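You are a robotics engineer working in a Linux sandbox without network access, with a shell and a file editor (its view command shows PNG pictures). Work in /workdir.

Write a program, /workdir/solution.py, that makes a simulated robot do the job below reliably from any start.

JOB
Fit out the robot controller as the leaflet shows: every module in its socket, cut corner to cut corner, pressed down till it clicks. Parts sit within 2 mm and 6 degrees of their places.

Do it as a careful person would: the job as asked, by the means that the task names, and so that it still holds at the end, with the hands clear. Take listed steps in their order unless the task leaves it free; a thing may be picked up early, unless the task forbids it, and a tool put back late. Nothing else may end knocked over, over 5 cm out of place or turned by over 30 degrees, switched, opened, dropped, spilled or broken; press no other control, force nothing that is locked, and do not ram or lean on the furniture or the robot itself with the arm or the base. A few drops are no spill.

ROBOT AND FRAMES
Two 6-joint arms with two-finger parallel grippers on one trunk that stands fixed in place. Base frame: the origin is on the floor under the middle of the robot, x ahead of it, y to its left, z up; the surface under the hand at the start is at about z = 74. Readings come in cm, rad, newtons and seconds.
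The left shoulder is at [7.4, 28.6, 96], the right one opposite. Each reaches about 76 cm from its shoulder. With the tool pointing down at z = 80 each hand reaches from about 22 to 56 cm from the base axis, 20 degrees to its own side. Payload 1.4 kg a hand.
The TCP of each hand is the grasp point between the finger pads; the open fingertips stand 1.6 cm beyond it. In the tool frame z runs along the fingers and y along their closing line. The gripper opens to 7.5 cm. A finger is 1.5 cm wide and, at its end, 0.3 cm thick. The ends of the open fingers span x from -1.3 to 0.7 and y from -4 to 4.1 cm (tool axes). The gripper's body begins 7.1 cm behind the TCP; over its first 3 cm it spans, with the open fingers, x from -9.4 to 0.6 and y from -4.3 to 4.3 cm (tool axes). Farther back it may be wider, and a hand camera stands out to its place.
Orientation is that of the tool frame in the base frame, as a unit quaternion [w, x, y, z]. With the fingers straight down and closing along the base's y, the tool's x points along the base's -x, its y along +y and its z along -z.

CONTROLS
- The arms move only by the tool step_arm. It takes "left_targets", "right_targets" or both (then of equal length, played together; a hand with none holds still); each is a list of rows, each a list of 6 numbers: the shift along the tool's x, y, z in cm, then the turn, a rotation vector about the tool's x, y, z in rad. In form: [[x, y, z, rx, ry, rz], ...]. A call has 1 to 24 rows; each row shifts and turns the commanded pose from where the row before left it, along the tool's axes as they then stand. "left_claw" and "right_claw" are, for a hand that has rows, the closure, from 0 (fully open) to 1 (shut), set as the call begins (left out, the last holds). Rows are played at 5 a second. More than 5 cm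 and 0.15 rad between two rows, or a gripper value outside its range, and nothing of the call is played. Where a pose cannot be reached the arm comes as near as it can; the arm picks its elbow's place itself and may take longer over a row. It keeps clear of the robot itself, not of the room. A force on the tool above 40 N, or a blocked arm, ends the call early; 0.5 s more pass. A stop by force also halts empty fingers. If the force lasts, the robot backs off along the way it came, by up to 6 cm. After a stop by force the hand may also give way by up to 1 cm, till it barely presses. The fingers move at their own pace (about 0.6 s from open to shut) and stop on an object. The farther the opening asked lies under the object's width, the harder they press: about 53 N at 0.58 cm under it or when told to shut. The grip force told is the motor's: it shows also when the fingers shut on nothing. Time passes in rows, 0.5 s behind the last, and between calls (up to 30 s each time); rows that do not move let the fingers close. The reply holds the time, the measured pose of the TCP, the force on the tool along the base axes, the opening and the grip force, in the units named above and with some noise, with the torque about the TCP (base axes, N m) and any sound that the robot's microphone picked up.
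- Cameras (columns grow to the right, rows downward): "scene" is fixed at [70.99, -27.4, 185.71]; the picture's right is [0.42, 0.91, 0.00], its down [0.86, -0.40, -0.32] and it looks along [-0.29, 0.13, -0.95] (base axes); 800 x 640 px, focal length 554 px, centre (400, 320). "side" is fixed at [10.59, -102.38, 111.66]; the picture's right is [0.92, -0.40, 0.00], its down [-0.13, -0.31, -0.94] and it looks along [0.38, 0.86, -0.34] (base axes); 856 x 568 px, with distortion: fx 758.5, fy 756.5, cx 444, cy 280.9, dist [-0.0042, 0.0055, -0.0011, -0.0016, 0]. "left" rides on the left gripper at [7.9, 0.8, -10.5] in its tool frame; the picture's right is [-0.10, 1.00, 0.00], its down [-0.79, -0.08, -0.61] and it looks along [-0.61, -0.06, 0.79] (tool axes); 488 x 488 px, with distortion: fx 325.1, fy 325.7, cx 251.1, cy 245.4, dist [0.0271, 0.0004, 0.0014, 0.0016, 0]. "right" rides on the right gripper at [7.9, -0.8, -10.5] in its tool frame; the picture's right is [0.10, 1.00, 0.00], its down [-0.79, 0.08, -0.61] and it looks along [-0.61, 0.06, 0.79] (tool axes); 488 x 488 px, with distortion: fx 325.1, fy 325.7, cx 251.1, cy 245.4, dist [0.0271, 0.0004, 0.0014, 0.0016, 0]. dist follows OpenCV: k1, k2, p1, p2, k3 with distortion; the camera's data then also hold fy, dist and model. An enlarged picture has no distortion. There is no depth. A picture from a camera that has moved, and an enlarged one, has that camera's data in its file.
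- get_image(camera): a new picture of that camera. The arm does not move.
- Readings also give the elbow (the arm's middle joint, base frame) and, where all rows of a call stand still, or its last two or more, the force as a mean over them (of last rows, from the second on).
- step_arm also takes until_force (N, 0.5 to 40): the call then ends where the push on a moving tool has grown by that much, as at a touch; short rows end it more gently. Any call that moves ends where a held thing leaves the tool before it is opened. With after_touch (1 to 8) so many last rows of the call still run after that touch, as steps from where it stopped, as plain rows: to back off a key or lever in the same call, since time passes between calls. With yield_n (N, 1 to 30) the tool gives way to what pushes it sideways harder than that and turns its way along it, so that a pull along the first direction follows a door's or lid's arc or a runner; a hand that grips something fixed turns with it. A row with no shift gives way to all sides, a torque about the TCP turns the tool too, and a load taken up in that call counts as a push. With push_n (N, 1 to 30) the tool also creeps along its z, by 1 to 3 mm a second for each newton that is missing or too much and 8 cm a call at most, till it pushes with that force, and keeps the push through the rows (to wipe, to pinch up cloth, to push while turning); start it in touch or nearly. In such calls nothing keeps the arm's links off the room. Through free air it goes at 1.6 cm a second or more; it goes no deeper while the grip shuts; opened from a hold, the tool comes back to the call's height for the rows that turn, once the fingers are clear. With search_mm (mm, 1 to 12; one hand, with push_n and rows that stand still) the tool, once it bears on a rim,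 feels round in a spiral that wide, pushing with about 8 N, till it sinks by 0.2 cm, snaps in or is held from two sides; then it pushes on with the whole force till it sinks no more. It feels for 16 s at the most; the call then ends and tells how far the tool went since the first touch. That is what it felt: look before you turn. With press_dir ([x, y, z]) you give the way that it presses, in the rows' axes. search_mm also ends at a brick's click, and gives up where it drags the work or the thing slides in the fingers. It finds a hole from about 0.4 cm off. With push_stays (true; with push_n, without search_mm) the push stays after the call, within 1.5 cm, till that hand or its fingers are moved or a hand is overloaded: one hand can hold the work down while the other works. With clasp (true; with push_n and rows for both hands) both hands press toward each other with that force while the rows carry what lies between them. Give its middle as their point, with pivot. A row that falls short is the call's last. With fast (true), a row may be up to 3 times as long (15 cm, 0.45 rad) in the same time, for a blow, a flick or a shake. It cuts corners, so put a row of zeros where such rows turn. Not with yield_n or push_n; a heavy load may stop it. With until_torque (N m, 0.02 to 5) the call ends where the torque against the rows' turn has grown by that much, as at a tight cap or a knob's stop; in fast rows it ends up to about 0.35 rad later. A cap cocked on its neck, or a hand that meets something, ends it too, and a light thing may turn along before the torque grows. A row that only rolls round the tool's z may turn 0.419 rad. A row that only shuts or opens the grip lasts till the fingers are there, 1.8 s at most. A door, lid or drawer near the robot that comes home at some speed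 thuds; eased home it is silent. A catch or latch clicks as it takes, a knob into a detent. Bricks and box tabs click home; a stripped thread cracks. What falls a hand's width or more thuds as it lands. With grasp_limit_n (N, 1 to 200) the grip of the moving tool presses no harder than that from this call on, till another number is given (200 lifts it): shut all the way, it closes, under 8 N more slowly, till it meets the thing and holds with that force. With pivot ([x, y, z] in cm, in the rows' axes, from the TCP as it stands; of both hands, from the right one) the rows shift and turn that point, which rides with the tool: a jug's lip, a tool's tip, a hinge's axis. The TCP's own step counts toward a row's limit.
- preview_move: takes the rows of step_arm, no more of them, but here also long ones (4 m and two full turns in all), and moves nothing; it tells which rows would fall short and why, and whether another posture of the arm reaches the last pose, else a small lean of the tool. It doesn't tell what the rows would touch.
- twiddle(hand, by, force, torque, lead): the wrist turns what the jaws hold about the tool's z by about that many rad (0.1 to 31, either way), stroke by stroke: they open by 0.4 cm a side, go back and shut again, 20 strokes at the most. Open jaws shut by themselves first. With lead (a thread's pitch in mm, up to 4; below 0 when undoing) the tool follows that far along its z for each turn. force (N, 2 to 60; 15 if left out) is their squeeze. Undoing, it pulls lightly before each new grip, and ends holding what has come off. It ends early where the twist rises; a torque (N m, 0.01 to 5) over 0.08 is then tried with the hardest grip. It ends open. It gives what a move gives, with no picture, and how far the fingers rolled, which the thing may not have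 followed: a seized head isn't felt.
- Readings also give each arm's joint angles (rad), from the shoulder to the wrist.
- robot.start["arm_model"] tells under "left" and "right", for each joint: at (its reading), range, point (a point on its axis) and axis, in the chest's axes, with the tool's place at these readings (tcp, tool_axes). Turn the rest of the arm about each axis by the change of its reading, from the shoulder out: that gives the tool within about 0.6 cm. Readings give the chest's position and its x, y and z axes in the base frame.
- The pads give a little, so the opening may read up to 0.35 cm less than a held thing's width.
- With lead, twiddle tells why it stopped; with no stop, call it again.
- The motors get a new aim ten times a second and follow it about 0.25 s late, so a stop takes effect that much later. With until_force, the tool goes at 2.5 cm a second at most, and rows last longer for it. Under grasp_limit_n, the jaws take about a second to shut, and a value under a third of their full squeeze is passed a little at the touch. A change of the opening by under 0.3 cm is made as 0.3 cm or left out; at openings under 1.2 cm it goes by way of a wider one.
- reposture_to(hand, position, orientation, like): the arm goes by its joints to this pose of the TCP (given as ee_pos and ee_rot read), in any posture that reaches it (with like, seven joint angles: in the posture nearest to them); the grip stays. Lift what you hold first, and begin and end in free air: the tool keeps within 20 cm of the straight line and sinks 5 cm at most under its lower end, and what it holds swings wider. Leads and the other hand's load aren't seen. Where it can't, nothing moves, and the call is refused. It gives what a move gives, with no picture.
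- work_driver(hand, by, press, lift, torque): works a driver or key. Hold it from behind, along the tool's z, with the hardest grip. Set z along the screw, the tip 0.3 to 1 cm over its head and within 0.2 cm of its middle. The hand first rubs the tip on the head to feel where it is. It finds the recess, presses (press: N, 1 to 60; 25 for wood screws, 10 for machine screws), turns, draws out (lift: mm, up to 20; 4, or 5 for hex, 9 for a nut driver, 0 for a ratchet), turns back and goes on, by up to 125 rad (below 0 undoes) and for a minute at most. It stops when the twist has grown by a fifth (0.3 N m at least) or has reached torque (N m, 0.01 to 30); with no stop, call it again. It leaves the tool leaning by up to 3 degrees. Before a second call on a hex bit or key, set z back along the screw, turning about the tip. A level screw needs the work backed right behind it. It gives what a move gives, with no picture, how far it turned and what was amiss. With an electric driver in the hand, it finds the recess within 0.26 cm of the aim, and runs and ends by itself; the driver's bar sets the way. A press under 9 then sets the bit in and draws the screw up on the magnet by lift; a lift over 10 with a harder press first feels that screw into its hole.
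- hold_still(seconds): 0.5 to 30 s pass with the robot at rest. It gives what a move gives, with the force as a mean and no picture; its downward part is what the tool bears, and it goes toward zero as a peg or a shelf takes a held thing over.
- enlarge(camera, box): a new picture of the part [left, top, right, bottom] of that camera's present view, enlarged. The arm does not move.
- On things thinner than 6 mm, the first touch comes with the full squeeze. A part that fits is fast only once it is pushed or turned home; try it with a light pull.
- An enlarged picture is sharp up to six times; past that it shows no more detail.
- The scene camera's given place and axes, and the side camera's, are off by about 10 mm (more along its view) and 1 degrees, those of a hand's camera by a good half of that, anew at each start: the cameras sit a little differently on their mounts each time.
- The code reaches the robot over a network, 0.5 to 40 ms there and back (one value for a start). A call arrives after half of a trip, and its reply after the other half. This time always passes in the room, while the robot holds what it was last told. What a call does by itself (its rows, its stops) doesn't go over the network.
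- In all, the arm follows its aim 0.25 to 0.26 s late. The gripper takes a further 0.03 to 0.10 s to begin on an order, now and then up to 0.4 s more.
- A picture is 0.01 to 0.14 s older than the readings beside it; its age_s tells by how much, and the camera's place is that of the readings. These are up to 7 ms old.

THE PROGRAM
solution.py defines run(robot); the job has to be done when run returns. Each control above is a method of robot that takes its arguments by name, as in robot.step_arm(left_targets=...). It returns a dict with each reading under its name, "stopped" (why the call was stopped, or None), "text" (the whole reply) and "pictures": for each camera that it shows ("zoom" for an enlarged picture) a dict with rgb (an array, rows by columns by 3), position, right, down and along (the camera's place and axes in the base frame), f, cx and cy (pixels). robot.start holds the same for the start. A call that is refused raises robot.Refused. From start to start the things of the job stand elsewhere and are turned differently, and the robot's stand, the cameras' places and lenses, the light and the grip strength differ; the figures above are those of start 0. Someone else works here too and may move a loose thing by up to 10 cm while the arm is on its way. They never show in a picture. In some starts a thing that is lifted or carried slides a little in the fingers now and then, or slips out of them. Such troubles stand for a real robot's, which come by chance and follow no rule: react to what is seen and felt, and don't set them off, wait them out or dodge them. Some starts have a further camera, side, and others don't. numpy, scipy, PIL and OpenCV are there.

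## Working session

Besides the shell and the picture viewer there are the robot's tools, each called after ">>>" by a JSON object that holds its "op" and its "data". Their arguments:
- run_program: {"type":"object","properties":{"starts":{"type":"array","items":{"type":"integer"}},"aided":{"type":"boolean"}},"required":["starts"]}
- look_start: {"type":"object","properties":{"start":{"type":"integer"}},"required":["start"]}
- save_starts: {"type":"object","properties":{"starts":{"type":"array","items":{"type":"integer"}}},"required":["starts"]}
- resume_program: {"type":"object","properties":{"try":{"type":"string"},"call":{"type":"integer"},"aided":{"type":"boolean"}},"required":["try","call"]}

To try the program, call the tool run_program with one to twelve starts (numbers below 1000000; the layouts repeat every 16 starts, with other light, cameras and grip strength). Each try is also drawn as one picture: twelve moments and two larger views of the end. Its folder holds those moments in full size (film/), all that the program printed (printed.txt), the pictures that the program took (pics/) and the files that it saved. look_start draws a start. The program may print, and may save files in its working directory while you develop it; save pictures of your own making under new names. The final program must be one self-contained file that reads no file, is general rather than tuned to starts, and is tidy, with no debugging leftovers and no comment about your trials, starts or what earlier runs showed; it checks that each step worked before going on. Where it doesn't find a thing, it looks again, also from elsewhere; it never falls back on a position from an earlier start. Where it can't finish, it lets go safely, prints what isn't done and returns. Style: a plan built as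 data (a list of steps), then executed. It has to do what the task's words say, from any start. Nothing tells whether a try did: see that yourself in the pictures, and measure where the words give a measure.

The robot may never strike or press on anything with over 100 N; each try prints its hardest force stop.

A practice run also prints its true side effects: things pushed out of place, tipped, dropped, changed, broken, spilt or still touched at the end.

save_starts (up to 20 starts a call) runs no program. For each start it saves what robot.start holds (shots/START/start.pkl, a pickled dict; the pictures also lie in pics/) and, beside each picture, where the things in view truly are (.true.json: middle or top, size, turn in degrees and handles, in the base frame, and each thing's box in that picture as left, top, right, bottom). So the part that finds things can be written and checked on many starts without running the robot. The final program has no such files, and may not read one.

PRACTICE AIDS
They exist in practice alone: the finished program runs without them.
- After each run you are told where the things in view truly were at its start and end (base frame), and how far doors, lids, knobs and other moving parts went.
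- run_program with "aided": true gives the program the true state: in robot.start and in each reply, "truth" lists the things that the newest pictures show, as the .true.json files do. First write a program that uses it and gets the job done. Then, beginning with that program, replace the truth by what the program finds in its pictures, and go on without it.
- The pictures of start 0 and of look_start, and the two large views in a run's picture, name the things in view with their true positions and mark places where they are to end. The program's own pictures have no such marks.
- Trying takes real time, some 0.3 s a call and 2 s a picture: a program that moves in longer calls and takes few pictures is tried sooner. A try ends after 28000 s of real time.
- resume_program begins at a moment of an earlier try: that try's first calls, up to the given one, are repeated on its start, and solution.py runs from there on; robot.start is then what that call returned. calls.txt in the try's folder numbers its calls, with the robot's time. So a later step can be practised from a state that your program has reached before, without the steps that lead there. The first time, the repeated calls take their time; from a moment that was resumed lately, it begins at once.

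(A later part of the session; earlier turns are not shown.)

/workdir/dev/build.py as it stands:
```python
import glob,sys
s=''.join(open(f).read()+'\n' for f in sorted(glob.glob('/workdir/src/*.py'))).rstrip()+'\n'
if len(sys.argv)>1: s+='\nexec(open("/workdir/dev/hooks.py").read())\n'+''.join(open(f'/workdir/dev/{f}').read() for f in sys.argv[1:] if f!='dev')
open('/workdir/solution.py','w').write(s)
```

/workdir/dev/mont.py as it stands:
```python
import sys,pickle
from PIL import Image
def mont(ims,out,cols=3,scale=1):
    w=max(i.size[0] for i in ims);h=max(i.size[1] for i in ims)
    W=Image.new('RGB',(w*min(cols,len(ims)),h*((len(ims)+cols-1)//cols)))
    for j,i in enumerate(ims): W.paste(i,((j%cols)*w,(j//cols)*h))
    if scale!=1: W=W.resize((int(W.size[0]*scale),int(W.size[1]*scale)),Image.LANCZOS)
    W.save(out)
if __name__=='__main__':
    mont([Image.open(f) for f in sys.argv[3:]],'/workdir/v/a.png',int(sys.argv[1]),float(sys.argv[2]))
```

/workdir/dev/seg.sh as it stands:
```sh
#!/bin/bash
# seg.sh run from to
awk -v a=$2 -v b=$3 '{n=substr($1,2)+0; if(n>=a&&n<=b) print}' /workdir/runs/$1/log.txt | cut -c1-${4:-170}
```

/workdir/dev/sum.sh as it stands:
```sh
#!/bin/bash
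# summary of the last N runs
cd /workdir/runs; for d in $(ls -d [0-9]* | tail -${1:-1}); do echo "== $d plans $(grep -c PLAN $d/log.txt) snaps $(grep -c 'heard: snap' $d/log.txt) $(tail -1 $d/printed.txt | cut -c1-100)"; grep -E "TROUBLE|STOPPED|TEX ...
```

```bash
cd /workdir; cat src/70_handling.py src/80_job.py dev/hooks.py
```

```text
# ---------------------------------------------------------------- handling one module


PRESSES = (4, 7, 10, 14, 18, 23, 28, 34, 41)
NUDGES = [(0, 0, 0), (0, 0, 0), (0, 0.22, 0), (0, -0.22, 0), (0.22, 0, 0), (-0.22, 0, 0)]


def width_in(kind, held):
    return np.round(np.abs(held[1, :3])) @ kind.size


def squared(held):
    """The pose in the tool's axes that a module takes when the fingers shut on it."""
    axis = np.argmax(np.abs(held[1, :3]))
    across = held[:3, axis] * np.sign(held[1, axis])
    return frame(turn_onto(across, EY) @ held[:3, :3], held[:3, 3] * (1, 0, 1))


def slack_in(axes, pose, slack):
    """A covariance given along and about the axes of a frame, in the axes of pose."""
    carry = adjoint(inv(pose) @ axes)
    return carry @ np.diag(np.array(slack) ** 2) @ carry.T


def find_near(view, kind, pose, reach):
    """The best fit of a module that rests about as given."""
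    pixels = view.f / np.linalg.norm(pose[:3, 3] - view.pose[:3, 3])
    sight = unit(pose[:3, 3] - view.pose[:3, 3])
    guesses = [frame(rot(yaw * DEG * EZ) @ pose[:3, :3], pose[:3, 3] + depth * min(reach, 1) * sight)
               for yaw in np.arange(-3, 4) * 3 * reach for depth in (-1, -0.5, 0, 0.5, 1)]
    fits = [fit_edges([view], kind, guess, level_slack(guess, 2, 0.4, 0.01, 0.2), (12, 8, 6, 4, 3, 2),
                      frame(guess[:3, :3], (*guess[:2, 3], pose[2, 3])))
            for _, guess in slide_search(view, kind, guesses, reach * pixels)[:5]]
    return max(fits, key=lambda fit: fit.support, default=Fit(pose))


def find_held(view, tool, kind, held, reach, trust=0.2):
    """The best fit of a module between the fingers. A fit far from held has to be better by trust."""
    sight = unit((held[:3, 3] - apply(inv(tool), view.pose[:3, 3])) * (1, 0, 1))
    pixels = view.f / np.linalg.norm((tool @ held)[:3, 3] - view.pose[:3, 3])
    guesses = [tool @ frame(rot(angle * DEG * EY), depth * min(reach, 1) * sight) @ held
               for angle in np.arange(-12 * reach, 12 * reach + 1, 3) for depth in (-1, -0.5, 0, 0.5, 1)]

    def refined(pose, slide, turn):
        pose = tool @ squared(inv(tool) @ pose)
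        return fit_edges([view], kind, pose, slack_in(tool, pose, (slide, 0.05, slide, 0.008, turn, 0.008)),
                         (12, 8, 6, 4, 3, 2))

    def merit(fit):
        far, turn = apart(fit.pose, tool @ held)
        return fit.support - min(trust, 0.25 * far + 0.035 * turn)

    places = [pose for _, pose in slide_search(view, kind, guesses, reach * pixels)[:5]]
    fits = [refined(tool @ held, 0.15, 0.008)] + [refined(pose, 1, 0.1) for pose in places]
    fits += [refined(frame((tool @ held)[:3, :3], pose[:3, 3]), 0.5, 0.008) for pose in places[:2]]
    return max(fits, key=merit)


class Handler:
    """Picks, places, drags and seats modules."""

    def __init__(self, cell):
        self.cell = cell

    def look(self, hand, part, expected, reach):
        """The part's pose as the hand's camera sees it. A part that is not there is struck off."""
        view = hand.close_up(expected[:3, 3], part.kind.body.radius + reach + 0.6)
        open_count = len(visible_marks(view, part.kind, expected))
        view.blockers += self.cell.screens(part)
        if len(visible_marks(view, part.kind, expected)) < 0.35 * open_count:
            return expected
        fit = find_near(view, part.kind, expected, reach)
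        if fit.support < 0.45 or fit.count < 20:
            self.cell.parts.remove(part)
            raise Trouble(f"the {part.kind.name} is not where it was")
        part.pose = settled(part.kind, fit.pose)
        return fit.pose

    def approach(self, hand, part, grasp, gape):
        """Hover over a part, ready for a grasp; gives the part's pose as seen from there."""
        self.cell.make_way_for(hand)
        planned, relief = part.pose, self.cell.relief()
        points = apply(planned @ grasp, hand.outline(gape))
        rise = max(top_of(part.kind, planned) - points[:, 2].min(), -relief.room(Relief.FINE, points))
        hand.travel(shift((rise + 1.6) * EZ) @ planned @ grasp, relief, gape)
        hand.play([hand.aim])
        seen = self.look(hand, part, planned, 1.2)
        far, turn = apart(planned, part.pose)
        if far > 0.9 or turn > 8:
            raise Trouble(f"the {part.kind.name} lies otherwise than planned for")
        return seen

    def pick(self, hand, part, grasp):
        kind, width = part.kind, width_in(part.kind, inv(grasp))
        gape = min(width + TABLE_GAP, WIDEST)
        seen = self.approach(hand, part, grasp, gape)
        for _ in range(4):
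            rise = top_of(kind, seen) - apply(seen @ grasp, finger_points(gape))[:, 2].min()
            hand.sink(shift((rise + 0.8) * EZ) @ seen @ grasp, 0.2, step=0.6)
            seen = self.look(hand, part, seen, 0.4)
            hand.sink(shift((rise + 0.2) * EZ) @ seen @ grasp, np.clip((gape - width) / 4, 0.06, 0.2))
            if hand.sink(shift(max(0, rise - 0.5) * EZ) @ seen @ grasp, step=0.4) < 0.3:
                break
            hand.slide((hand.lag() + 2.2) * EZ)
        else:
            raise hand.failure(f"the fingers do not get around the {kind.name}")
        hand.slide(((seen @ grasp)[2, 3] - hand.tool[2, 3]) * EZ, 0.7)
        held = squared(inv(hand.tool) @ seen)
        hand.grip(0)
        self.cell.parts.remove(part)
        hand.load = (kind, held)
        if not -0.5 < hand.opening - width < 0.25:
            self.let_go(hand, TABLE_GAP)
            raise hand.failure(f"the fingers miss the {kind.name}")
        hand.slide(2.0 * EZ)
        self.check_load(hand, 0.6)

    def check_load(self, hand, reach, trust=0.2):
        """See how the module sits in the fingers."""
        kind, held = hand.load
        if hand.opening < width_in(kind, held) - 0.6:
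            raise Trouble(f"the {kind.name} has slipped out")
        view = hand.close_up((hand.tool @ held)[:3, 3], kind.body.radius + reach + 0.3)
        fit = find_held(view, hand.tool, kind, held, reach, trust)
        if fit.support > 0.4:
            hand.load = (kind, inv(hand.tool) @ fit.pose)

    def carry(self, hand, pose, over):
        """Bring the load to so many cm over a pose."""
        hand.travel(shift(over * EZ) @ pose @ inv(hand.load[1]), self.cell.relief())
        hand.play([hand.aim])
        self.check_load(hand, 1.0)

    def let_go(self, hand, gap):
        kind, held = hand.load
        gape = min(width_in(kind, held) + gap, WIDEST)
        hand.load = None
        hand.grip(gape)
        rise = top_of(kind, hand.tool @ held) - apply(hand.tool, finger_points(gape))[:, 2].min()
        hand.slide((rise + 1.2) * EZ, 0.6)

    def place(self, hand, pose):
        self.carry(hand, pose, 2.5)
        kind, held = hand.load
        hand.sink(shift(0.6 * EZ) @ pose @ inv(held), 0.4, step=0.7)
        hand.touch_down(2.4)
        part = Part(kind, settled(kind, hand.tool @ held))
        self.cell.parts.append(part)
        self.let_go(hand, TABLE_GAP)
        self.look(hand, part, part.pose, 0.8)

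    def sight_seat(self, hand, socket):
        """Where the module's seat is, as the hand's camera sees the board from here."""
        cell, view = self.cell, hand.picture()
        if hand.load:
            view.blockers.append((hand.load[0].body, hand.tool @ hand.load[1], 0.15))
        view.blockers += cell.screens()[len(cell.fixtures()):]
        fit = find_board([view], [cell.board], 14, slack_in(seat_of(socket), np.eye(4), [0.25] * 3 + [0.008] * 3))
        if fit.support < 0.45:
            return cell.seat(socket)
        seat = inv(hand.tool) @ fit.pose @ seat_of(socket)
        hand.learn(cell.board, fit)
        return hand.tool @ seat

    def press(self, hand, tool, point):
        """Push down harder and harder toward a pose of the tool, easing off each time. Tells what came of it."""
        outcome, clicks, softness = "stuck", hand.clicks, hand.softness(tool, point)
        hand.slide(-0.9 * EZ, 0.3)
        for force in PRESSES:
            kept = min(force, 10, 6.5 / softness)
            stop = hand.push(point, [(tool, -force * EZ)] * (2 if force > kept else 0) + [(tool, -kept * EZ)])
            off = apply(hand.tool, point) - apply(tool, point)
            if hand.clicks > clicks:
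                outcome = "home"
            elif np.linalg.norm(off[:2]) > 0.75:
                outcome = "tipped"
            elif force >= 10 and off[2] + kept * (0.012 + 0.045 * softness) > 0.87:
                outcome = "outside"
            if outcome != "stuck" or (stop and "blocked" not in stop):
                break
        hand.push(point, [(shift(max(0.0, off[2]) * EZ) @ tool, np.zeros(3))])
        return outcome

    def insert(self, hand, socket):
        kind, seat = hand.load[0], self.cell.seat(socket)
        self.carry(hand, seat, SOCKET_DEPTH + 1.7)
        for nudge in NUDGES:
            hand.sink(shift((SOCKET_DEPTH + 0.9) * EZ) @ seat @ inv(hand.load[1]), 0.25, step=0.6)
            seat = self.sight_seat(hand, socket)
            self.check_load(hand, 0.5)
            tool, foot = seat @ shift(nudge) @ inv(hand.load[1]), apply(hand.load[1], -kind.size[2] / 2 * EZ)
            hand.sink(shift((SOCKET_DEPTH + 0.2) * EZ) @ tool, 0.07, foot, step=0.25)
            outcome = self.press(hand, tool, foot)
            if outcome in ("home", "stuck"):
                self.cell.parts.append(Part(kind, self.cell.seat(socket), socket, outcome == "home"))
                return self.let_go(hand, SOCKET_GAP)
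            hand.slide((SOCKET_DEPTH + 1.4 - (hand.tool @ hand.load[1] - seat)[2, 3]) * EZ, 0.5)
            if outcome == "tipped":
                self.check_load(hand, 2.5, trust=0.03)
                break
        raise hand.failure(f"the {kind.name} does not go into {socket}")

    def tamp(self, hand, part, touch):
        kind, socket = part.kind, part.socket
        self.cell.make_way_for(hand)
        hand.travel(shift(3 * EZ) @ part.pose @ touch, self.cell.relief(), 0)
        hand.play([hand.aim])
        tool, tip = self.sight_seat(hand, socket) @ touch, apply(inv(touch), kind.size[2] / 2 * EZ)
        hand.sink(shift(1.3 * EZ) @ tool, 0.1, tip)
        part.home, part.tamps = self.press(hand, tool, tip) == "home", part.tamps + 1
        hand.slide(3 * EZ)
        if not part.home:
            raise hand.failure(f"the {kind.name} does not click in {socket}")

    def drag(self, hand, part, touch, vector):
        seen = self.approach(hand, part, touch, 0)
        hand.sink(shift(0.5 * EZ) @ seen @ touch, 0.2)
        self.cell.parts.remove(part)
        touched = hand.touch_down(2.0)
        if touched:
            start, pull = hand.tool, 2.5 * unit(vector) - 6 * EZ
            way = [shift(share * vector) @ start for share in np.linspace(0, 1, int(np.linalg.norm(vector) / 5) + 2)]
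            hand.push(TIP_CORNERS.mean(0), [(start, -6 * EZ)] * 2 + [(pose, pull) for pose in way[1:]]
                      + [(way[-1], -6 * EZ), (shift(0.5 * EZ) @ way[-1], np.zeros(3))])
        hand.slide(3 * EZ)
        if not touched:
            raise hand.failure(f"the fingers miss the top of the {part.kind.name}")

# ---------------------------------------------------------------- the job

PLAN = [("survey",), *[("calibrate", hand) for hand in HANDS], ("clear_back",),
        *[("fit", socket) for socket in SOCKETS]]


class Job:
    """Carries out the steps of the plan."""

    def __init__(self, robot):
        self.cell = Cell(robot)
        self.planner, self.handler, self.trouble = Planner(self.cell), Handler(self.cell), "the moves lead nowhere"

    def survey(self):
        self.cell.survey()

    def calibrate(self, name):
        self.cell.calibrate(self.cell.hands[name])

    def clear_back(self):
        """Fetch the parts that the filled board would put out of reach."""
        self.work(self.planner.rescue, 20)

    def fit(self, socket):
        if not self.work(lambda: self.planner.filling(socket), 16):
            raise Trouble(f"{socket} is not filled, since {self.trouble}")

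    def work(self, choose, tries):
        """Do what choose says till it says nothing more; tells whether it came to that."""
        for _ in range(tries):
            try:
                self.unload()
                self.cell.refresh()
                action = choose()
                if action is None:
                    return True
                self.do(action)
            except Trouble as trouble:
                self.note(trouble)
        return False

    def note(self, trouble):
        self.trouble = trouble

    def do(self, action):
        if isinstance(action, Drag):
            self.handler.drag(action.hand, action.part, action.touch, action.vector)
        elif isinstance(action, Tamp):
            self.handler.tamp(action.hand, action.part, action.touch)
        else:
            self.handler.pick(action.hand, action.part, action.grasp)
            if action.socket:
                self.handler.insert(action.hand, action.socket)
            else:
                self.handler.place(action.hand, action.place)

    def unload(self):
        """Set down whatever a hand still holds."""
        for hand in self.cell.hands.values():
            if hand.load:
                hand.play([hand.aim] * 3)
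                if hand.opening < width_in(*hand.load) - 0.6:
                    hand.load = None
                else:
                    self.handler.place(hand, self.planner.unloading(hand))

    def withdraw(self):
        """Leave both hands empty and clear of the work, as far as that can be done."""
        steps = [self.unload] + [functools.partial(self.cell.rest, hand) for hand in self.cell.hands.values()]
        for step in steps * 2:
            try:
                step()
            except Trouble as trouble:
                self.note(trouble)


def run(robot):
    job = Job(robot)
    try:
        for step, *arguments in PLAN:
            getattr(job, step)(*arguments)
    except Trouble as trouble:
        print(f"Stopped: {trouble}.")
    job.withdraw()
    undone = [socket for socket in SOCKETS if not any(part.home for part in job.cell.parts if part.socket == socket)]
    print(f"Not clicked home: {', '.join(undone)}." if undone else "Every module has clicked into its socket.")
import pickle,time,sys,os,traceback,functools,io
from PIL import Image
np.set_printoptions(precision=2,suppress=True,linewidth=200)
LOG=open('log.txt','w');STATE={'clock':0,'n':0}
def log(*a): print(f"[{STATE['n']} {STATE['clock']:.0f}]",*a,file=LOG,flush=True)
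class Tap:
    def __init__(s,r): s.r=r;s.start=r.start;s.Refused=r.Refused;s.f=open('rec.pkl','wb')
    def __getattr__(s,name):
        def call(**kw):
            r=getattr(s.r,name)(**kw);STATE['n']+=1;STATE['clock']=r.get('clock',STATE['clock']);STATE['last']=r
            e={k:v for k,v in r.items() if k!='pictures'}
            e['pictures']={c:{k:v for k,v in p.items() if k!='rgb'} for c,p in r.get('pictures',{}).items()}
            pickle.dump((name,kw,e),s.f);s.f.flush()
            if r.get('stopped'): log('STOPPED',r['stopped'])
            for line in r['text'].split('\n'):
                if not line.startswith(('left','right','clock','chest','taken')) and 'times; it has an f' not in line and not line.startswith(('stops so far','stopped in')): log('TEXT',line[:300])
            return r
        return call
def draw(view,items,name,scale=1):
    im=cv2.resize(view.rgb,None,fx=scale,fy=scale,interpolation=cv2.INTER_CUBIC).copy()
    for (model,pose),col in zip(items,itertools.cycle([(255,0,255),(0,255,255),(255,128,0)])):
        m=model.marks(apply(inv(pose),view.pose[:3,3]),view.f);m=m[view.open_to(apply(pose,m.points))]
        for u,v in view.project(apply(pose,m.points)): cv2.circle(im,(int(((u+.5)*scale-.5)*8),int(((v+.5)*scale-.5)*8)),9,col,-1,cv2.LINE_AA,3)
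    os.makedirs('dbg',exist_ok=True);Image.fromarray(im).save(f"dbg/{STATE['n']:04d}_{name}.jpg",quality=88)
G=globals()
def after(owner,name):
    def deco(f):
        if (name not in owner) if isinstance(owner,dict) else not hasattr(owner,name): return
        old=owner[name] if isinstance(owner,dict) else getattr(owner,name)
        @functools.wraps(old)
        def new(*a,**k):
            t=time.process_time();r=old(*a,**k);STATE['dt']=time.process_time()-t;f(r,*a,**k);return r
        if isinstance(owner,dict): owner[name]=new
        else: setattr(owner,name,new)
    return deco
def before(owner,name):
    def deco(f):
        if not hasattr(owner,name): return
        old=getattr(owner,name)
        @functools.wraps(old)
        def new(*a,**k):
            f(*a,**k);return old(*a,**k)
        setattr(owner,name,new)
    return deco
exec(open('/workdir/dev/state.py').read())
def keep(name,*a):
    os.makedirs('cases',exist_ok=True);dump_state(a,f"cases/{STATE['n']:04d}_{name}.pkl")
def checkpoint(obj):
    os.makedirs('state',exist_ok=True);dump_state(obj,f"state/{STATE['n']}.pkl")
def restore(run,n,robot):
    STATE['n']=n;return load_state(f'/workdir/runs/{run}/state/{n}.pkl',robot)
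@after(G,'find_board')
def _(r,views,guesses,*a):
    if len(guesses)<5: log('  board',round(r.support,2),r.count,six_of(inv(guesses[0])@r.pose)*(1,1,1,57,57,57));draw(views[0],[(BOARD,r.pose)],'board',1.5);keep('board',views,guesses,*a)
@after(G,'find_fingers')
def _(r,*a): log('  fingers',round(r.support,2),six_of(r.pose))
@after(G,'find_near')
def _(r,view,kind,pose,reach,*a):
    log('  near',kind.name,round(r.support,2),r.count,brief(r.pose),'off',r.pose[:3,3]-pose[:3,3],round(apart(pose,r.pose)[1],1),'doubt',round(r.doubt(),3),f"{STATE['dt']:.1f}s");draw(view,[(kind,r.pose)],'near');keep('near',view,kind,pose,reach,*a)
@after(G,'find_held')
def _(r,view,tool,kind,held,reach,*a,**k):
    h=inv(tool)@r.pose
    log('  held',kind.name,round(r.support,2),r.count,'off',h[:3,3]-held[:3,3],rotvec(h[:3,:3]@held[:3,:3].T)/DEG,'y',round(h[1,3],2),'doubt',round(r.doubt((0,0,-kind.size[2]/2)),3),f"{STATE['dt']:.1f}s");draw(view,[(kind,r.pose)],'held');keep('held',view,tool,kind,held,reach,*a)
@after(Cell,'survey')
def _(r,c,*a):
    log('survey missing',[k.name for k in c.missing()],'board',brief(c.board),'leaflet',brief(c.leaflet))
    for p in c.loose(): log('   ',p.kind.name,brief(p.pose))
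    draw(c.overview,[(LEAFLET,c.leaflet)]+[(p.kind,p.pose) for p in c.parts],'survey',1.5)
@after(Cell,'calibrate')
def _(r,c,h): log('calibrated',h.name,len(h.kinematics.sightings),h.kinematics.errors[:3],h.kinematics.errors[12:18]/DEG,h.kinematics.errors[18:]/DEG)
@after(Hand,'sink')
def _(r,h,goal,within=1,point=(0,0,TIP),*a,**k): log('  sink',apply(h.tool,np.array(point))-apply(goal,np.array(point)),round(apart(h.tool,goal)[1],1),'lag',round(h.lag(),2))
@after(Hand,'touch_down')
def _(r,h,*a): log('  touch',r,'F',h.force,'lag',round(h.lag(),2),'z',round(apply(h.tool@h.load[1],h.load[0].body.corners)[:,2].min(),2) if h.load else '')
@after(Handler,'press')
def _(r,*a): log('  PRESS',r)
@after(Hand,'grip')
def _(r,h,g): log('  grip',round(g,2),h.opening,'F',h.force,'lag',round(h.lag(),2))
def gdesc(g): return 'xyz'[np.argmax(np.abs(g[:3,1]))]+'%.0f'%(math.acos(np.clip(-g[2,2],-1,1))/DEG)
def say(a):
    if a is None: log('PLAN none')
    elif isinstance(a,Tamp): log('PLAN tamp',a.hand.name,a.part.socket)
    elif isinstance(a,Drag): log('PLAN drag',a.hand.name,a.part.kind.name,brief(a.part.pose),a.vector)
    else: log('PLAN',a.hand.name,a.part.kind.name,brief(a.part.pose),gdesc(a.grasp),'->',a.socket or brief(a.place),'q',a.hand.kinematics.joints(a.part.pose@a.grasp)/DEG)
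@before(Job,'do')
def _(j,a): say(a);checkpoint(j)
@before(Job,'note')
def _(j,t): log('TROUBLE',t);checkpoint(j)
@after(Hand,'push')
def _(r,h,point,stages): log('  push',stages[0][1],'off',apply(h.tool,point)-apply(stages[-1][0],point),'F',h.force)
@after(Hand,'aim_anew')
def _(r,h,p): log('  ANEW',np.array(apart(h.read,p)))
_run=run
def run(robot):
    try: _run(Tap(robot))
    except Exception: traceback.print_exc(file=LOG);print(traceback.format_exc()[-600:])
def resume(name,n,robot,first=None,steps=99):
    j=restore(name,n,Tap(robot));Job.__init__=lambda s,r:s.__dict__.update(j.__dict__)
    done=[p.socket for p in j.cell.parts if p.home]
    PLAN[:]=[s for s in PLAN if s[0] not in('survey','calibrate') and (s[0]!='clear_back' or len(j.cell.empty())==16) and (s[0]!='fit' or s[1] not in done)][:steps]
    try:
        if first: first(j)
        _run(robot)
    except Exception: traceback.print_exc(file=LOG);print(traceback.format_exc()[-600:])
```

```bash
cd /workdir; dev/sum.sh 12 | cut -c1-140
```

```text
== 018_start11 plans 5 snaps 0 Not clicked home: PSU, CPU, J1, J2, J3, J4, J5, J6, K1, K2, F1, F2, BAT, X1, X2, X3.
[110 172] PLAN drag left safety relay (72.4,22.3,75.10)+x/0 yaw-56 [-4.  0.  0.]
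[155 236] TROUBLE the left arm does not get to its place
[161 243] TROUBLE the left arm does not get to its place
[167 250] TROUBLE the left arm does not get to its place
[173 258] TROUBLE the left arm does not get to its place
[179 265] TROUBLE the left arm does not get to its place
[185 272] TROUBLE the left arm does not get to its place
[191 280] TROUBLE the left arm does not get to its place
[197 287] TROUBLE the left arm does not get to its place
[263 366] TROUBLE the left arm does not get to its place
[265 371] STOPPED stopped in row 11 (left hand): the held thing left the tool; the commanded pose is now the measured one
[265 371] TROUBLE a module has slipped out of the left hand
[296 401] survey missing ['power supply'] board (56.1,0.3,76.40)+z/0 yaw-90 leaflet (80.1,1.2,74.00)+z/0 yaw2
[296 401] TROUBLE no power supply is found
[329 436] survey missing ['power supply'] board (56.1,0.3,76.40)+z/0 yaw-90 leaflet (80.1,1.2,74.00)+z/0 yaw2
[329 436] TROUBLE no power supply is found
[361 471] survey missing ['power supply'] board (56.1,0.3,76.40)+z/0 yaw-90 leaflet (80.1,1.2,74.00)+z/0 yaw2
[361 471] TROUBLE no power supply is found
[388 510] TROUBLE the power supply is not where it was
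[420 542] survey missing ['power supply'] board (56.1,0.3,76.40)+z/0 yaw-90 leaflet (80.1,1.2,74.00)+z/0 yaw2
[420 542] TROUBLE no power supply is found
== 018_start12 plans 47 snaps 16 Every module has clicked into its socket.
[176 250] TROUBLE the left arm does not get to its place
[315 414] STOPPED stopped in row 12 (left hand): the force on the tool passed its limit at 65 N (the readings are from after the s
[561 725] TROUBLE the right arm does not get to its place
[597 766] TROUBLE the right arm does not get to its place
[751 966] TROUBLE the small amplifier lies otherwise than planned for
[768 983] STOPPED stopped in row 7 (right hand): the held thing left the tool; the commanded pose is now the measured one
[768 983] TROUBLE a module has slipped out of the right hand
[826 1060] TROUBLE the right arm does not get to its place
[961 1210] TROUBLE the safety relay lies otherwise than planned for
[962 1210] PLAN drag left safety relay (64.9,52.8,75.10)+x/0 yaw-123 [-3.86 -1.04  0.  ]
[965 1218] TROUBLE the safety relay lies otherwise than planned for
[972 1229] TROUBLE the safety relay lies otherwise than planned for
[973 1229] PLAN drag left safety relay (65.4,52.7,75.10)+x/0 yaw-124 [-3.86 -1.04  0.  ]
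[976 1237] TROUBLE the safety relay lies otherwise than planned for
[977 1237] PLAN drag left safety relay (64.2,52.6,75.10)+x/0 yaw-123 [-4.  0.  0.]
[1601 1934]   PRESS outside
== 018_start13 plans 39 snaps 16 Every module has clicked into its socket.
[167 238] TROUBLE the left arm does not get to its place
[198 269] STOPPED stopped in row 7 (left hand): the held thing left the tool; the commanded pose is now the measured one
[198 269] TROUBLE a module has slipped out of the left hand
[224 302] TROUBLE the left arm does not get to its place
[245 330] TROUBLE the power supply is not where it was
[1215 1490] STOPPED stopped in row 10 (right hand): the held thing left the tool; the commanded pose is now the measured one
[1215 1490] TEXT heard: thud
[1215 1490] TROUBLE a module has slipped out of the right hand
== 018_start14 plans 38 snaps 16 Every module has clicked into its socket.
[304 394] STOPPED stopped in row 4 (left hand): the held thing left the tool; the commanded pose is now the measured one
[304 394] TROUBLE a module has slipped out of the left hand
[312 407] TROUBLE the large amplifier is not where it was
[589 762] STOPPED stopped in row 10 (right hand): the held thing left the tool; the commanded pose is now the measured one
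[589 762] TROUBLE a module has slipped out of the right hand
== 018_start15 plans 38 snaps 16 Every module has clicked into its socket.
[347 459] STOPPED stopped in row 14 (left hand): the held thing left the tool; the commanded pose is now the measured one
[347 459] TROUBLE a module has slipped out of the left hand
[729 896] STOPPED stopped in row 14 (right hand): the held thing left the tool; the commanded pose is now the measured one
[729 896] TROUBLE a module has slipped out of the right hand
== 018_start2 plans 44 snaps 16 Every module has clicked into its socket.
[156 218] TROUBLE the power supply is not where it was
[362 470] TROUBLE the left arm does not get to its place
[473 606] STOPPED stopped in row 5 (left hand): the held thing left the tool; the commanded pose is now the measured one
[473 606] TROUBLE a module has slipped out of the left hand
[494 628] STOPPED stopped in row 7 (left hand): the held thing left the tool; the commanded pose is now the measured one
[494 628] TROUBLE a module has slipped out of the left hand
[553 695] TROUBLE the left arm does not get to its place
[818 1020] STOPPED stopped in row 10 (right hand): the force on the tool passed its limit at 40 N (the readings are from after the
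[1007 1224] STOPPED stopped in row 8 (left hand): the held thing left the tool; the commanded pose is now the measured one
[1007 1224] TEXT heard: thud
[1007 1224] TROUBLE a module has slipped out of the left hand
[1415 1681] TROUBLE the green terminal block has slipped out
[1416 1681] STOPPED stopped in row 1 (right hand): the held thing left the tool; the commanded pose is now the measured one
== 018_start3 plans 31 snaps 16 Every module has clicked into its socket.
== 018_start4 plans 33 snaps 16 Every module has clicked into its socket.
[1202 1447] PLAN drag right grey terminal block (76.1,-36.8,74.90)+x/0 yaw22 [-22.   0.   0.]
== 018_start5 plans 45 snaps 13 Not clicked home: X1, X2, X3.
[699 874] TROUBLE the safety relay is not where it was
[1124 1345] TROUBLE the green terminal block lies otherwise than planned for
[1250 1478]   PRESS outside
[1264 1490]   PRESS outside
[1279 1503]   PRESS outside
[1294 1516]   PRESS outside
[1308 1528]   PRESS outside
[1321 1539]   PRESS outside
[1322 1541] TROUBLE the green terminal block does not go into X1
[1372 1595]   PRESS outside
[1387 1609]   PRESS outside
[1400 1621]   PRESS outside
[1414 1633]   PRESS outside
[1428 1646]   PRESS outside
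[1444 1660]   PRESS outside
[1445 1662] TROUBLE the green terminal block does not go into X1
[1499 1730]   PRESS outside
[1512 1742]   PRESS outside
[1527 1756]   PRESS outside
[1540 1768]   PRESS outside
[1555 1781]   PRESS outside
[1568 1793]   PRESS outside
[1569 1794] TROUBLE the green terminal block does not go into X1
[1618 1841]   PRESS outside
[1631 1853]   PRESS outside
[1644 1865]   PRESS outside
[1654 1875]   PRESS outside
[1670 1889]   PRESS outside
[1687 1904]   PRESS outside
[1688 1905] TROUBLE the green terminal block does not go into X1
[1738 1953]   PRESS outside
[1754 1967]   PRESS outside
[1769 1980]   PRESS outside
[1782 1992]   PRESS outside
[1797 2005]   PRESS outside
[1813 2019]   PRESS outside
[1814 2021] TROUBLE the green terminal block does not go into X1
[1863 2077]   PRESS outside
[1874 2088]   PRESS outside
[1889 2101]   PRESS outside
[1902 2113]   PRESS outside
[1924 2132]   PRESS outside
[1935 2142]   PRESS outside
[1936 2144] TROUBLE the green terminal block does not go into X1
[1986 2192]   PRESS outside
[1999 2205]   PRESS outside
[2013 2218]   PRESS outside
[2028 2232]   PRESS outside
[2040 2244]   PRESS outside
[2054 2258]   PRESS outside
[2055 2259] TROUBLE the green terminal block does not go into X1
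[2107 2316]   PRESS outside
[2122 2329]   PRESS outside
[2135 2340]   PRESS outside
[2146 2351]   PRESS outside
[2163 2365]   PRESS outside
[2177 2377]   PRESS outside
[2178 2379] TROUBLE the green terminal block does not go into X1
[2235 2439]   PRESS outside
[2251 2453]   PRESS outside
[2269 2468]   PRESS outside
[2296 2490]   PRESS outside
[2322 2512]   PRESS outside
[2340 2527]   PRESS outside
[2341 2528] TROUBLE the green terminal block does not go into X1
[2394 2598]   PRESS outside
[2405 2609]   PRESS outside
[2420 2622]   PRESS outside
[2433 2634]   PRESS outside
[2448 2648]   PRESS outside
[2463 2661]   PRESS outside
[2464 2663] TROUBLE the green terminal block does not go into X1
== 018_start6 plans 37 snaps 16 Every module has clicked into its socket.
[215 287]   PRESS outside
[507 686] STOPPED stopped in row 14 (right hand): the arm was blocked; the commanded pose is now the measured one
[508 687]   PRESS outside
[1063 1333] STOPPED stopped in row 6 (right hand): the held thing left the tool; the commanded pose is now the measured one
[1063 1333] TROUBLE a module has slipped out of the right hand
[1068 1338] PLAN drag right backup battery (37.2,-41.1,75.20)-x/0 yaw-105 [11.  0.  0.]
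[1086 1362] PLAN drag right backup battery (48.5,-41.4,75.20)+y/0 yaw-15 [-10.63   2.85   0.  ]
[1104 1385] PLAN drag right backup battery (37.0,-37.9,75.20)-x/0 yaw-105 [10.63 -2.85  0.  ]
[1122 1408] PLAN drag right backup battery (48.2,-41.0,75.20)+y/0 yaw-14 [-10.63   2.85   0.  ]
== 018_start7 plans 21 snaps 9 Not clicked home: K2, F1, F2, BAT, X1, X2, X3.
[389 507]   PRESS outside
[476 621]   PRESS outside
[489 634]   PRESS outside
[503 647]   PRESS outside
[515 659]   PRESS outside
[529 673]   PRESS outside
[544 687]   PRESS outside
[545 689] TROUBLE the large amplifier does not go into J3
[912 1127] TROUBLE the right arm finds no free way
[913 1129] TROUBLE the right arm finds no free way
[914 1132] TROUBLE the right arm finds no free way
[915 1135] TROUBLE the right arm finds no free way
[916 1138] TROUBLE the right arm finds no free way
[917 1141] TROUBLE the right arm finds no free way
[918 1143] TROUBLE the right arm finds no free way
[919 1146] TROUBLE the right arm finds no free way
[920 1150] TROUBLE the right arm finds no free way
[921 1153] TROUBLE the right arm finds no free way
[922 1156] TROUBLE the right arm finds no free way
[923 1159] TROUBLE the right arm finds no free way
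[924 1162] TROUBLE the right arm finds no free way
[925 1166] TROUBLE the right arm finds no free way
[926 1169] TROUBLE the right arm finds no free way
[927 1172] TROUBLE the right arm finds no free way
[927 1172] TROUBLE the right arm finds no free way
[928 1176] TROUBLE the right arm finds no free way
[928 1176] TROUBLE the right arm finds no free way
== 018_start9 plans 38 snaps 16 Every module has clicked into its socket.
[164 239] STOPPED stopped in row 8 (left hand): the held thing left the tool; the commanded pose is now the measured one
[164 239] TROUBLE a module has slipped out of the left hand
[221 306] TROUBLE the left arm does not get to its place
[436 555] STOPPED stopped in row 6 (left hand): the held thing left the tool; the commanded pose is now the measured one
[436 555] TROUBLE a module has slipped out of the left hand
[858 1061] TROUBLE the safety relay is not where it was
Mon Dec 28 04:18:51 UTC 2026
```

```bash
cd /workdir; python dev/build.py; tail -15 solution.py; cp -r src /workdir/dev/src_018
```

```text
                step()
            except Trouble as trouble:
                self.note(trouble)


def run(robot):
    job = Job(robot)
    try:
        for step, *arguments in PLAN:
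            getattr(job, step)(*arguments)
    except Trouble as trouble:
        print(f"Stopped: {trouble}.")
    job.withdraw()
    undone = [socket for socket in SOCKETS if not any(part.home for part in job.cell.parts if part.socket == socket)]
    print(f"Not clicked home: {', '.join(undone)}." if undone else "Every module has clicked into its socket.")
```

>>> {"op": "run_program", "data": {"starts": [24]}}

```text
start 24: the program ran to its end; ended at 1545 s after 1338 calls; force stops 1, the hardest at 40 N; side effects: none; picture: runs/019_start24/film.png
truly, at the start (base frame, cm): power supply middle [68.3, 39.0, 76.0], turned -17.0 degrees; processor module middle [62.9, -29.5, 75.0], turned -119.0 degrees; large amplifier middle [35.2, 9.7, 75.3], turned -113.0 degrees; small amplifier middle [46.5, -26.8, 75.0], turned -75.0 degrees; large amplifier middle [34.0, 47.5, 75.3], turned 146.0 degrees; small amplifier middle [49.5, -46.3, 75.0], turned 23.0 degrees; large amplifier middle [64.2, 23.4, 75.3], turned -16.0 degrees; small amplifier middle [25.3, -23.6, 75.0], turned 21.0 degrees; safety relay middle [45.5, 34.1, 75.1], turned -122.0 degrees; fuse carrier middle [53.6, 43.0, 74.7], turned 102.0 degrees; safety relay middle [51.7, 50.8, 75.1], turned -46.0 degrees; fuse carrier middle [27.2, 23.6, 74.7], turned 161.0 degrees; backup battery middle [29.5, -8.1, 75.2], turned -69.0 degrees; green terminal block middle [37.7, -22.9, 74.9], turned -69.0 degrees; red terminal block middle [66.5, -47.0, 74.9], turned 37.0 degrees; grey terminal block middle [70.2, -38.6, 74.9], turned 62.0 degrees
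truly, at the end (base frame, cm): power supply middle [54.1, 20.0, 78.4], turned -90.0 degrees; processor module middle [54.1, 14.8, 78.4], turned -90.0 degrees; large amplifier middle [54.1, 0.9, 78.7], turned -90.0 degrees; small amplifier middle [54.1, -7.7, 78.0], turned -90.0 degrees; large amplifier middle [54.1, 5.6, 78.7], turned -90.0 degrees; small amplifier middle [54.1, -3.5, 78.0], turned -90.0 degrees; large amplifier middle [54.1, 10.3, 78.7], turned -90.0 degrees; small amplifier middle [54.1, -11.7, 78.0], turned -90.0 degrees; safety relay middle [45.3, 20.8, 77.3], turned -90.0 degrees; fuse carrier middle [45.3, 7.6, 76.8], turned -90.0 degrees; safety relay middle [45.3, 16.2, 77.3], turned -90.0 degrees; fuse carrier middle [45.3, 11.6, 76.8], turned -90.0 degrees; backup battery middle [45.3, 3.2, 77.2], turned -90.0 degrees; green terminal block middle [45.3, -1.6, 76.7], turned -89.0 degrees; red terminal block middle [45.3, -6.3, 76.7], turned -90.0 degrees; grey terminal block middle [45.3, -11.0, 76.7], turned -90.0 degrees
Every module has clicked into its socket.
```

```bash
cd /workdir; dev/seg.sh 018_start11 100 300 190 | grep -v "  sink\|^.*    [a-z]" | head -90
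```

```text
[107 154]   fingers 0.82 [ 0.29 -0.51 -0.16 -0.01 -0.01  0.  ]
[109 172] calibrated right 10 [1.7  0.25 0.11] [ 0.25  0.09 -0.33  3.05  1.46  2.66] [0.   0.02 0.01 0.35 0.55 0.  ]
[110 172] PLAN drag left safety relay (72.4,22.3,75.10)+x/0 yaw-56 [-4.  0.  0.]
[114 183]   near safety relay 0.94 175 (72.5,22.3,75.15)+x/0 yaw-56 off [ 0.03 -0.02  0.05] 0.4 doubt 0.025 0.3s
[124 191]   touch True F [ 3.   0.2 -0.9] lag 0.25 z 
[125 195]   push [-0. -0. -6.] off [-0.07 -0.03 -0.43] F [ 0.9 -0.6 -0.1]
[132 203] survey missing [] board (56.1,0.3,76.40)+z/0 yaw-90 leaflet (80.1,1.2,74.00)+z/0 yaw2
[133 203] PLAN left power supply (52.5,27.6,76.00)+x/0 yaw-107 z90 -> (59.0,54.0,77.60)-y/0 yaw-90 q [-9.36 72.23 50.25 69.13 64.95 51.15]
[136 214]   near power supply 0.78 153 (52.4,27.6,76.00)+x/0 yaw-107 off [-0.11  0.06 -0.  ] 0.3 doubt 0.036 0.3s
[140 217]   near power supply 0.76 153 (52.5,27.7,76.08)+x/0 yaw-107 off [0.04 0.09 0.08] 0.3 doubt 0.027 0.3s
[147 224]   grip 0 6.37 F [-0.5  0.2  0.8] lag 0.19
[149 225]   held power supply 0.9 107 off [ 0.06 -0.01  0.07] [-0.04  0.07  0.01] y -0.01 doubt 0.03 0.2s
[153 234]   ANEW [1.82 3.26]
[155 236]   ANEW [0.11 0.26]
[155 236] TROUBLE the left arm does not get to its place
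[159 241]   ANEW [1.58 2.83]
[161 243]   ANEW [0.13 0.11]
[161 243] TROUBLE the left arm does not get to its place
[165 248]   ANEW [1.76 2.99]
[167 250]   ANEW [0.15 0.26]
[167 250] TROUBLE the left arm does not get to its place
[171 255]   ANEW [1.74 2.86]
[173 258]   ANEW [0.16 0.28]
[173 258] TROUBLE the left arm does not get to its place
[177 263]   ANEW [1.91 3.39]
[179 265]   ANEW [0.09 0.28]
[179 265] TROUBLE the left arm does not get to its place
[183 270]   ANEW [1.69 2.79]
[185 272]   ANEW [0.14 0.2 ]
[185 272] TROUBLE the left arm does not get to its place
[189 278]   ANEW [1.82 3.04]
[191 280]   ANEW [0.11 0.15]
[191 280] TROUBLE the left arm does not get to its place
[195 285]   ANEW [1.54 2.49]
[197 287]   ANEW [0.19 0.11]
[197 287] TROUBLE the left arm does not get to its place
[201 296]   ANEW [0.97 2.32]
[204 298]   held power supply 0.84 123 off [0.85 0.01 0.79] [ 0.01 -3.75  0.07] y 0.0 doubt 0.036 0.2s
[210 303]   touch True F [-0.6 -0.3 -1.9] lag -0.67 z 74.06
[211 304]   grip 7.5 7.47 F [-0.1  1.  -0.1] lag -0.45
[213 306]   near power supply 0.9 150 (38.1,11.9,77.70)-y/0 yaw-180 off [-0.08  0.13  0.1 ] 0.3 doubt 0.029 0.3s
[214 306] PLAN left power supply (38.1,11.9,77.60)-y/0 yaw-180 x40 -> (35.0,12.0,77.20)+z/0 yaw-30 q [ 46.84  22.59 146.1  -30.41 125.7   26.01]
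[217 314]   near power supply 0.91 167 (38.2,11.9,77.74)-y/0 yaw-180 off [0.07 0.02 0.14] 0.3 doubt 0.037 0.3s
[219 315]   near power supply 0.87 177 (38.3,12.1,77.76)-y/0 yaw-180 off [0.07 0.18 0.01] 0.3 doubt 0.033 0.3s
[225 322]   grip 0 3.98 F [-0.8  1.   2.2] lag 0.05
[227 323]   held power supply 0.89 100 off [ 0.02  0.   -0.02] [-0.08  0.15  0.16] y 0.0 doubt 0.178 0.2s
[231 331]   held power supply 0.83 96 off [-0.1   0.02  0.15] [ 0.04 -0.01 -0.01] y 0.02 doubt 0.066 0.2s
[239 337]   touch True F [ 0.5  0.3 -1.6] lag -0.53 z 73.97
[240 338]   grip 5.2 5.17 F [ 0.5  0.5 -0.2] lag -0.35
[242 340]   near power supply 0.69 137 (35.0,12.2,77.08)+z/0 yaw-31 off [-0.07  0.16 -0.12] 0.2 doubt 0.05 0.3s
[243 340] PLAN left power supply (35.0,12.2,77.20)+z/0 yaw-31 x20 -> PSU q [ 37.91  27.83 113.99  37.87 111.19  88.48]
[247 349]   near power supply 0.85 195 (35.1,12.3,77.25)+z/0 yaw-30 off [0.08 0.06 0.05] 0.4 doubt 0.026 0.4s
[250 351]   near power supply 0.86 195 (35.1,12.2,77.26)+z/0 yaw-30 off [ 0.01 -0.03  0.01] 0.1 doubt 0.023 0.3s
[256 357]   grip 0 3.98 F [ 1.4 -1.6  0.9] lag 0.01
[258 358]   held power supply 0.9 143 off [ 0.08  0.01 -0.09] [0.02 0.22 0.06] y 0.01 doubt 0.026 0.2s
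[261 364]   ANEW [1.33 1.92]
[263 366]   ANEW [0.1  0.11]
[263 366] TROUBLE the left arm does not get to its place
[265 371] STOPPED stopped in row 11 (left hand): the held thing left the tool; the commanded pose is now the measured one
[265 371] TROUBLE a module has slipped out of the left hand
[296 401] survey missing ['power supply'] board (56.1,0.3,76.40)+z/0 yaw-90 leaflet (80.1,1.2,74.00)+z/0 yaw2
[296 401] TROUBLE no power supply is found
```

```bash
cd /workdir; ls -la --time-style=full-iso runs/019_start24 | head -12; cat dev/r1.py; cat dev/lib.py | head -40; cat dev/state.py
```

```text
total 1328
drwxr-xr-x  4 agent agent    4096 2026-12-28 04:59:40.554314102 +0000 .
drwxr-xr-x 37 agent agent    4096 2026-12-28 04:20:00.874227127 +0000 ..
-rw-r--r--  1 agent agent   28691 1970-01-01 00:00:00.000000000 +0000 calls.txt
drwxr-xr-x  2 agent agent    4096 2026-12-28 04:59:40.330314094 +0000 film
-rw-r--r--  1 agent agent 1185948 1970-01-01 00:00:00.000000000 +0000 film.png
drwxr-xr-x  2 agent agent   20480 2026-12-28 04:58:58.505809264 +0000 pics
-rw-r--r--  1 agent agent      42 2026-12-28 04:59:05.408319113 +0000 printed.txt
-rw-r--r--  1 agent agent   99606 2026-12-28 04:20:00.881164277 +0000 solution.py
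from lib import *
def recs(run):
    f=open(f'/workdir/runs/{run}/rec.pkl','rb');out=[]
    while True:
        try: out.append(pickle.load(f))
        except EOFError: return out
def rd(r,h):
    w,x,y,z=r[h+'_ee_rot'];return frame(Rotation.from_quat((x,y,z,w)).as_matrix(),r[h+'_ee_pos'])
if __name__=='__main__':
    R=recs(sys.argv[1]);a,b=int(sys.argv[2]),int(sys.argv[3])
    for i in range(a-1,min(b,len(R))):
        n,kw,r=R[i]
        if n!='step_arm': print(i+1,n);continue
        h='left' if 'left_targets' in kw else 'right'
        q=np.array(r.get(h+'_joint angles'))[[0,1,3,4,5,6]]
        print(i+1,h,len(kw[h+'_targets']),np.array(r[h+'_ee_pos']),'q',(q/DEG).round(1),'F',r[h+'_contact_force'],r['stopped'] or '',r.get('clock'))
import glob,pickle,json,os,sys,time
for _f in sorted(glob.glob('/workdir/src/*.py')):
    exec(compile(open(_f).read(),_f,'exec'))
np.set_printoptions(precision=3,suppress=True,linewidth=170)
from mont import mont,Image
def overlay(view,items,scale=1):
    im=cv2.resize(view.rgb,None,fx=scale,fy=scale,interpolation=cv2.INTER_CUBIC).copy()
    for (model,pose),col in zip(items,itertools.cycle([(255,0,255),(0,255,255),(255,128,0)])):
        m=visible_marks(view,model,pose)
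        for u,v in view.project(apply(pose,m.points)):
            cv2.circle(im,(int(((u+.5)*scale-.5)*8),int(((v+.5)*scale-.5)*8)),8,col,-1,cv2.LINE_AA,3)
    return Image.fromarray(im)
exec(open('/workdir/dev/state.py').read())
import pickle,io
def brief(p):
    a=np.argmax(np.abs(p[2,:3]));b=(a+1)%3
    return f"({p[0,3]:.1f},{p[1,3]:.1f},{p[2,3]:.2f}){'-+'[int(p[2,a]>0)]}{'xyz'[a]}/{math.acos(min(1,abs(p[2,a])))/DEG:.0f} yaw{math.atan2(p[1,b],p[0,b])/DEG:.0f}"
def _restore_view(d,jpg):
    v=View.__new__(View);v.__dict__.update(d);v.rgb=cv2.imdecode(jpg,1);v.image=cv2.GaussianBlur(v.rgb.astype(np.float32),(0,0),0.7);return v
def dump_state(obj,path):
    g=globals();names={id(v):k for k,v in g.items() if k.isupper() and k!='G' and type(v).__name__ in('Kind','Solid','BoardModel','LeafletModel')}
    class P(pickle.Pickler):
        def persistent_id(s,o):
            if id(o) in names: return ('g',names[id(o)])
            if type(o).__name__=='Tap': return ('robot',)
            if isinstance(o,type) and g.get(o.__name__) is o and o.__module__ in(g.get('__name__'),'builtins'): return ('g',o.__name__)
            if o is _restore_view: return ('g','_restore_view')
            if o is _make: return ('g','_make')
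        def reducer_override(s,o):
            if isinstance(o,View): return _restore_view,({k:v for k,v in o.__dict__.items() if k not in('rgb','image')},cv2.imencode('.png',o.rgb)[1])
            if not isinstance(o,type) and g.get(type(o).__name__) is type(o) and hasattr(o,'__dict__') and type(o).__module__ in(g.get('__name__'),'builtins'): return _make,(type(o),),o.__dict__
            return NotImplemented
    with open(path,'wb') as f: P(f).dump(obj)
def _make(t): return t.__new__(t)
def load_state(path,robot=None):
    g=globals()
    class U(pickle.Unpickler):
        def persistent_load(s,p): return robot if p[0]=='robot' else g[p[1]]
    return U(open(path,'rb')).load()
```

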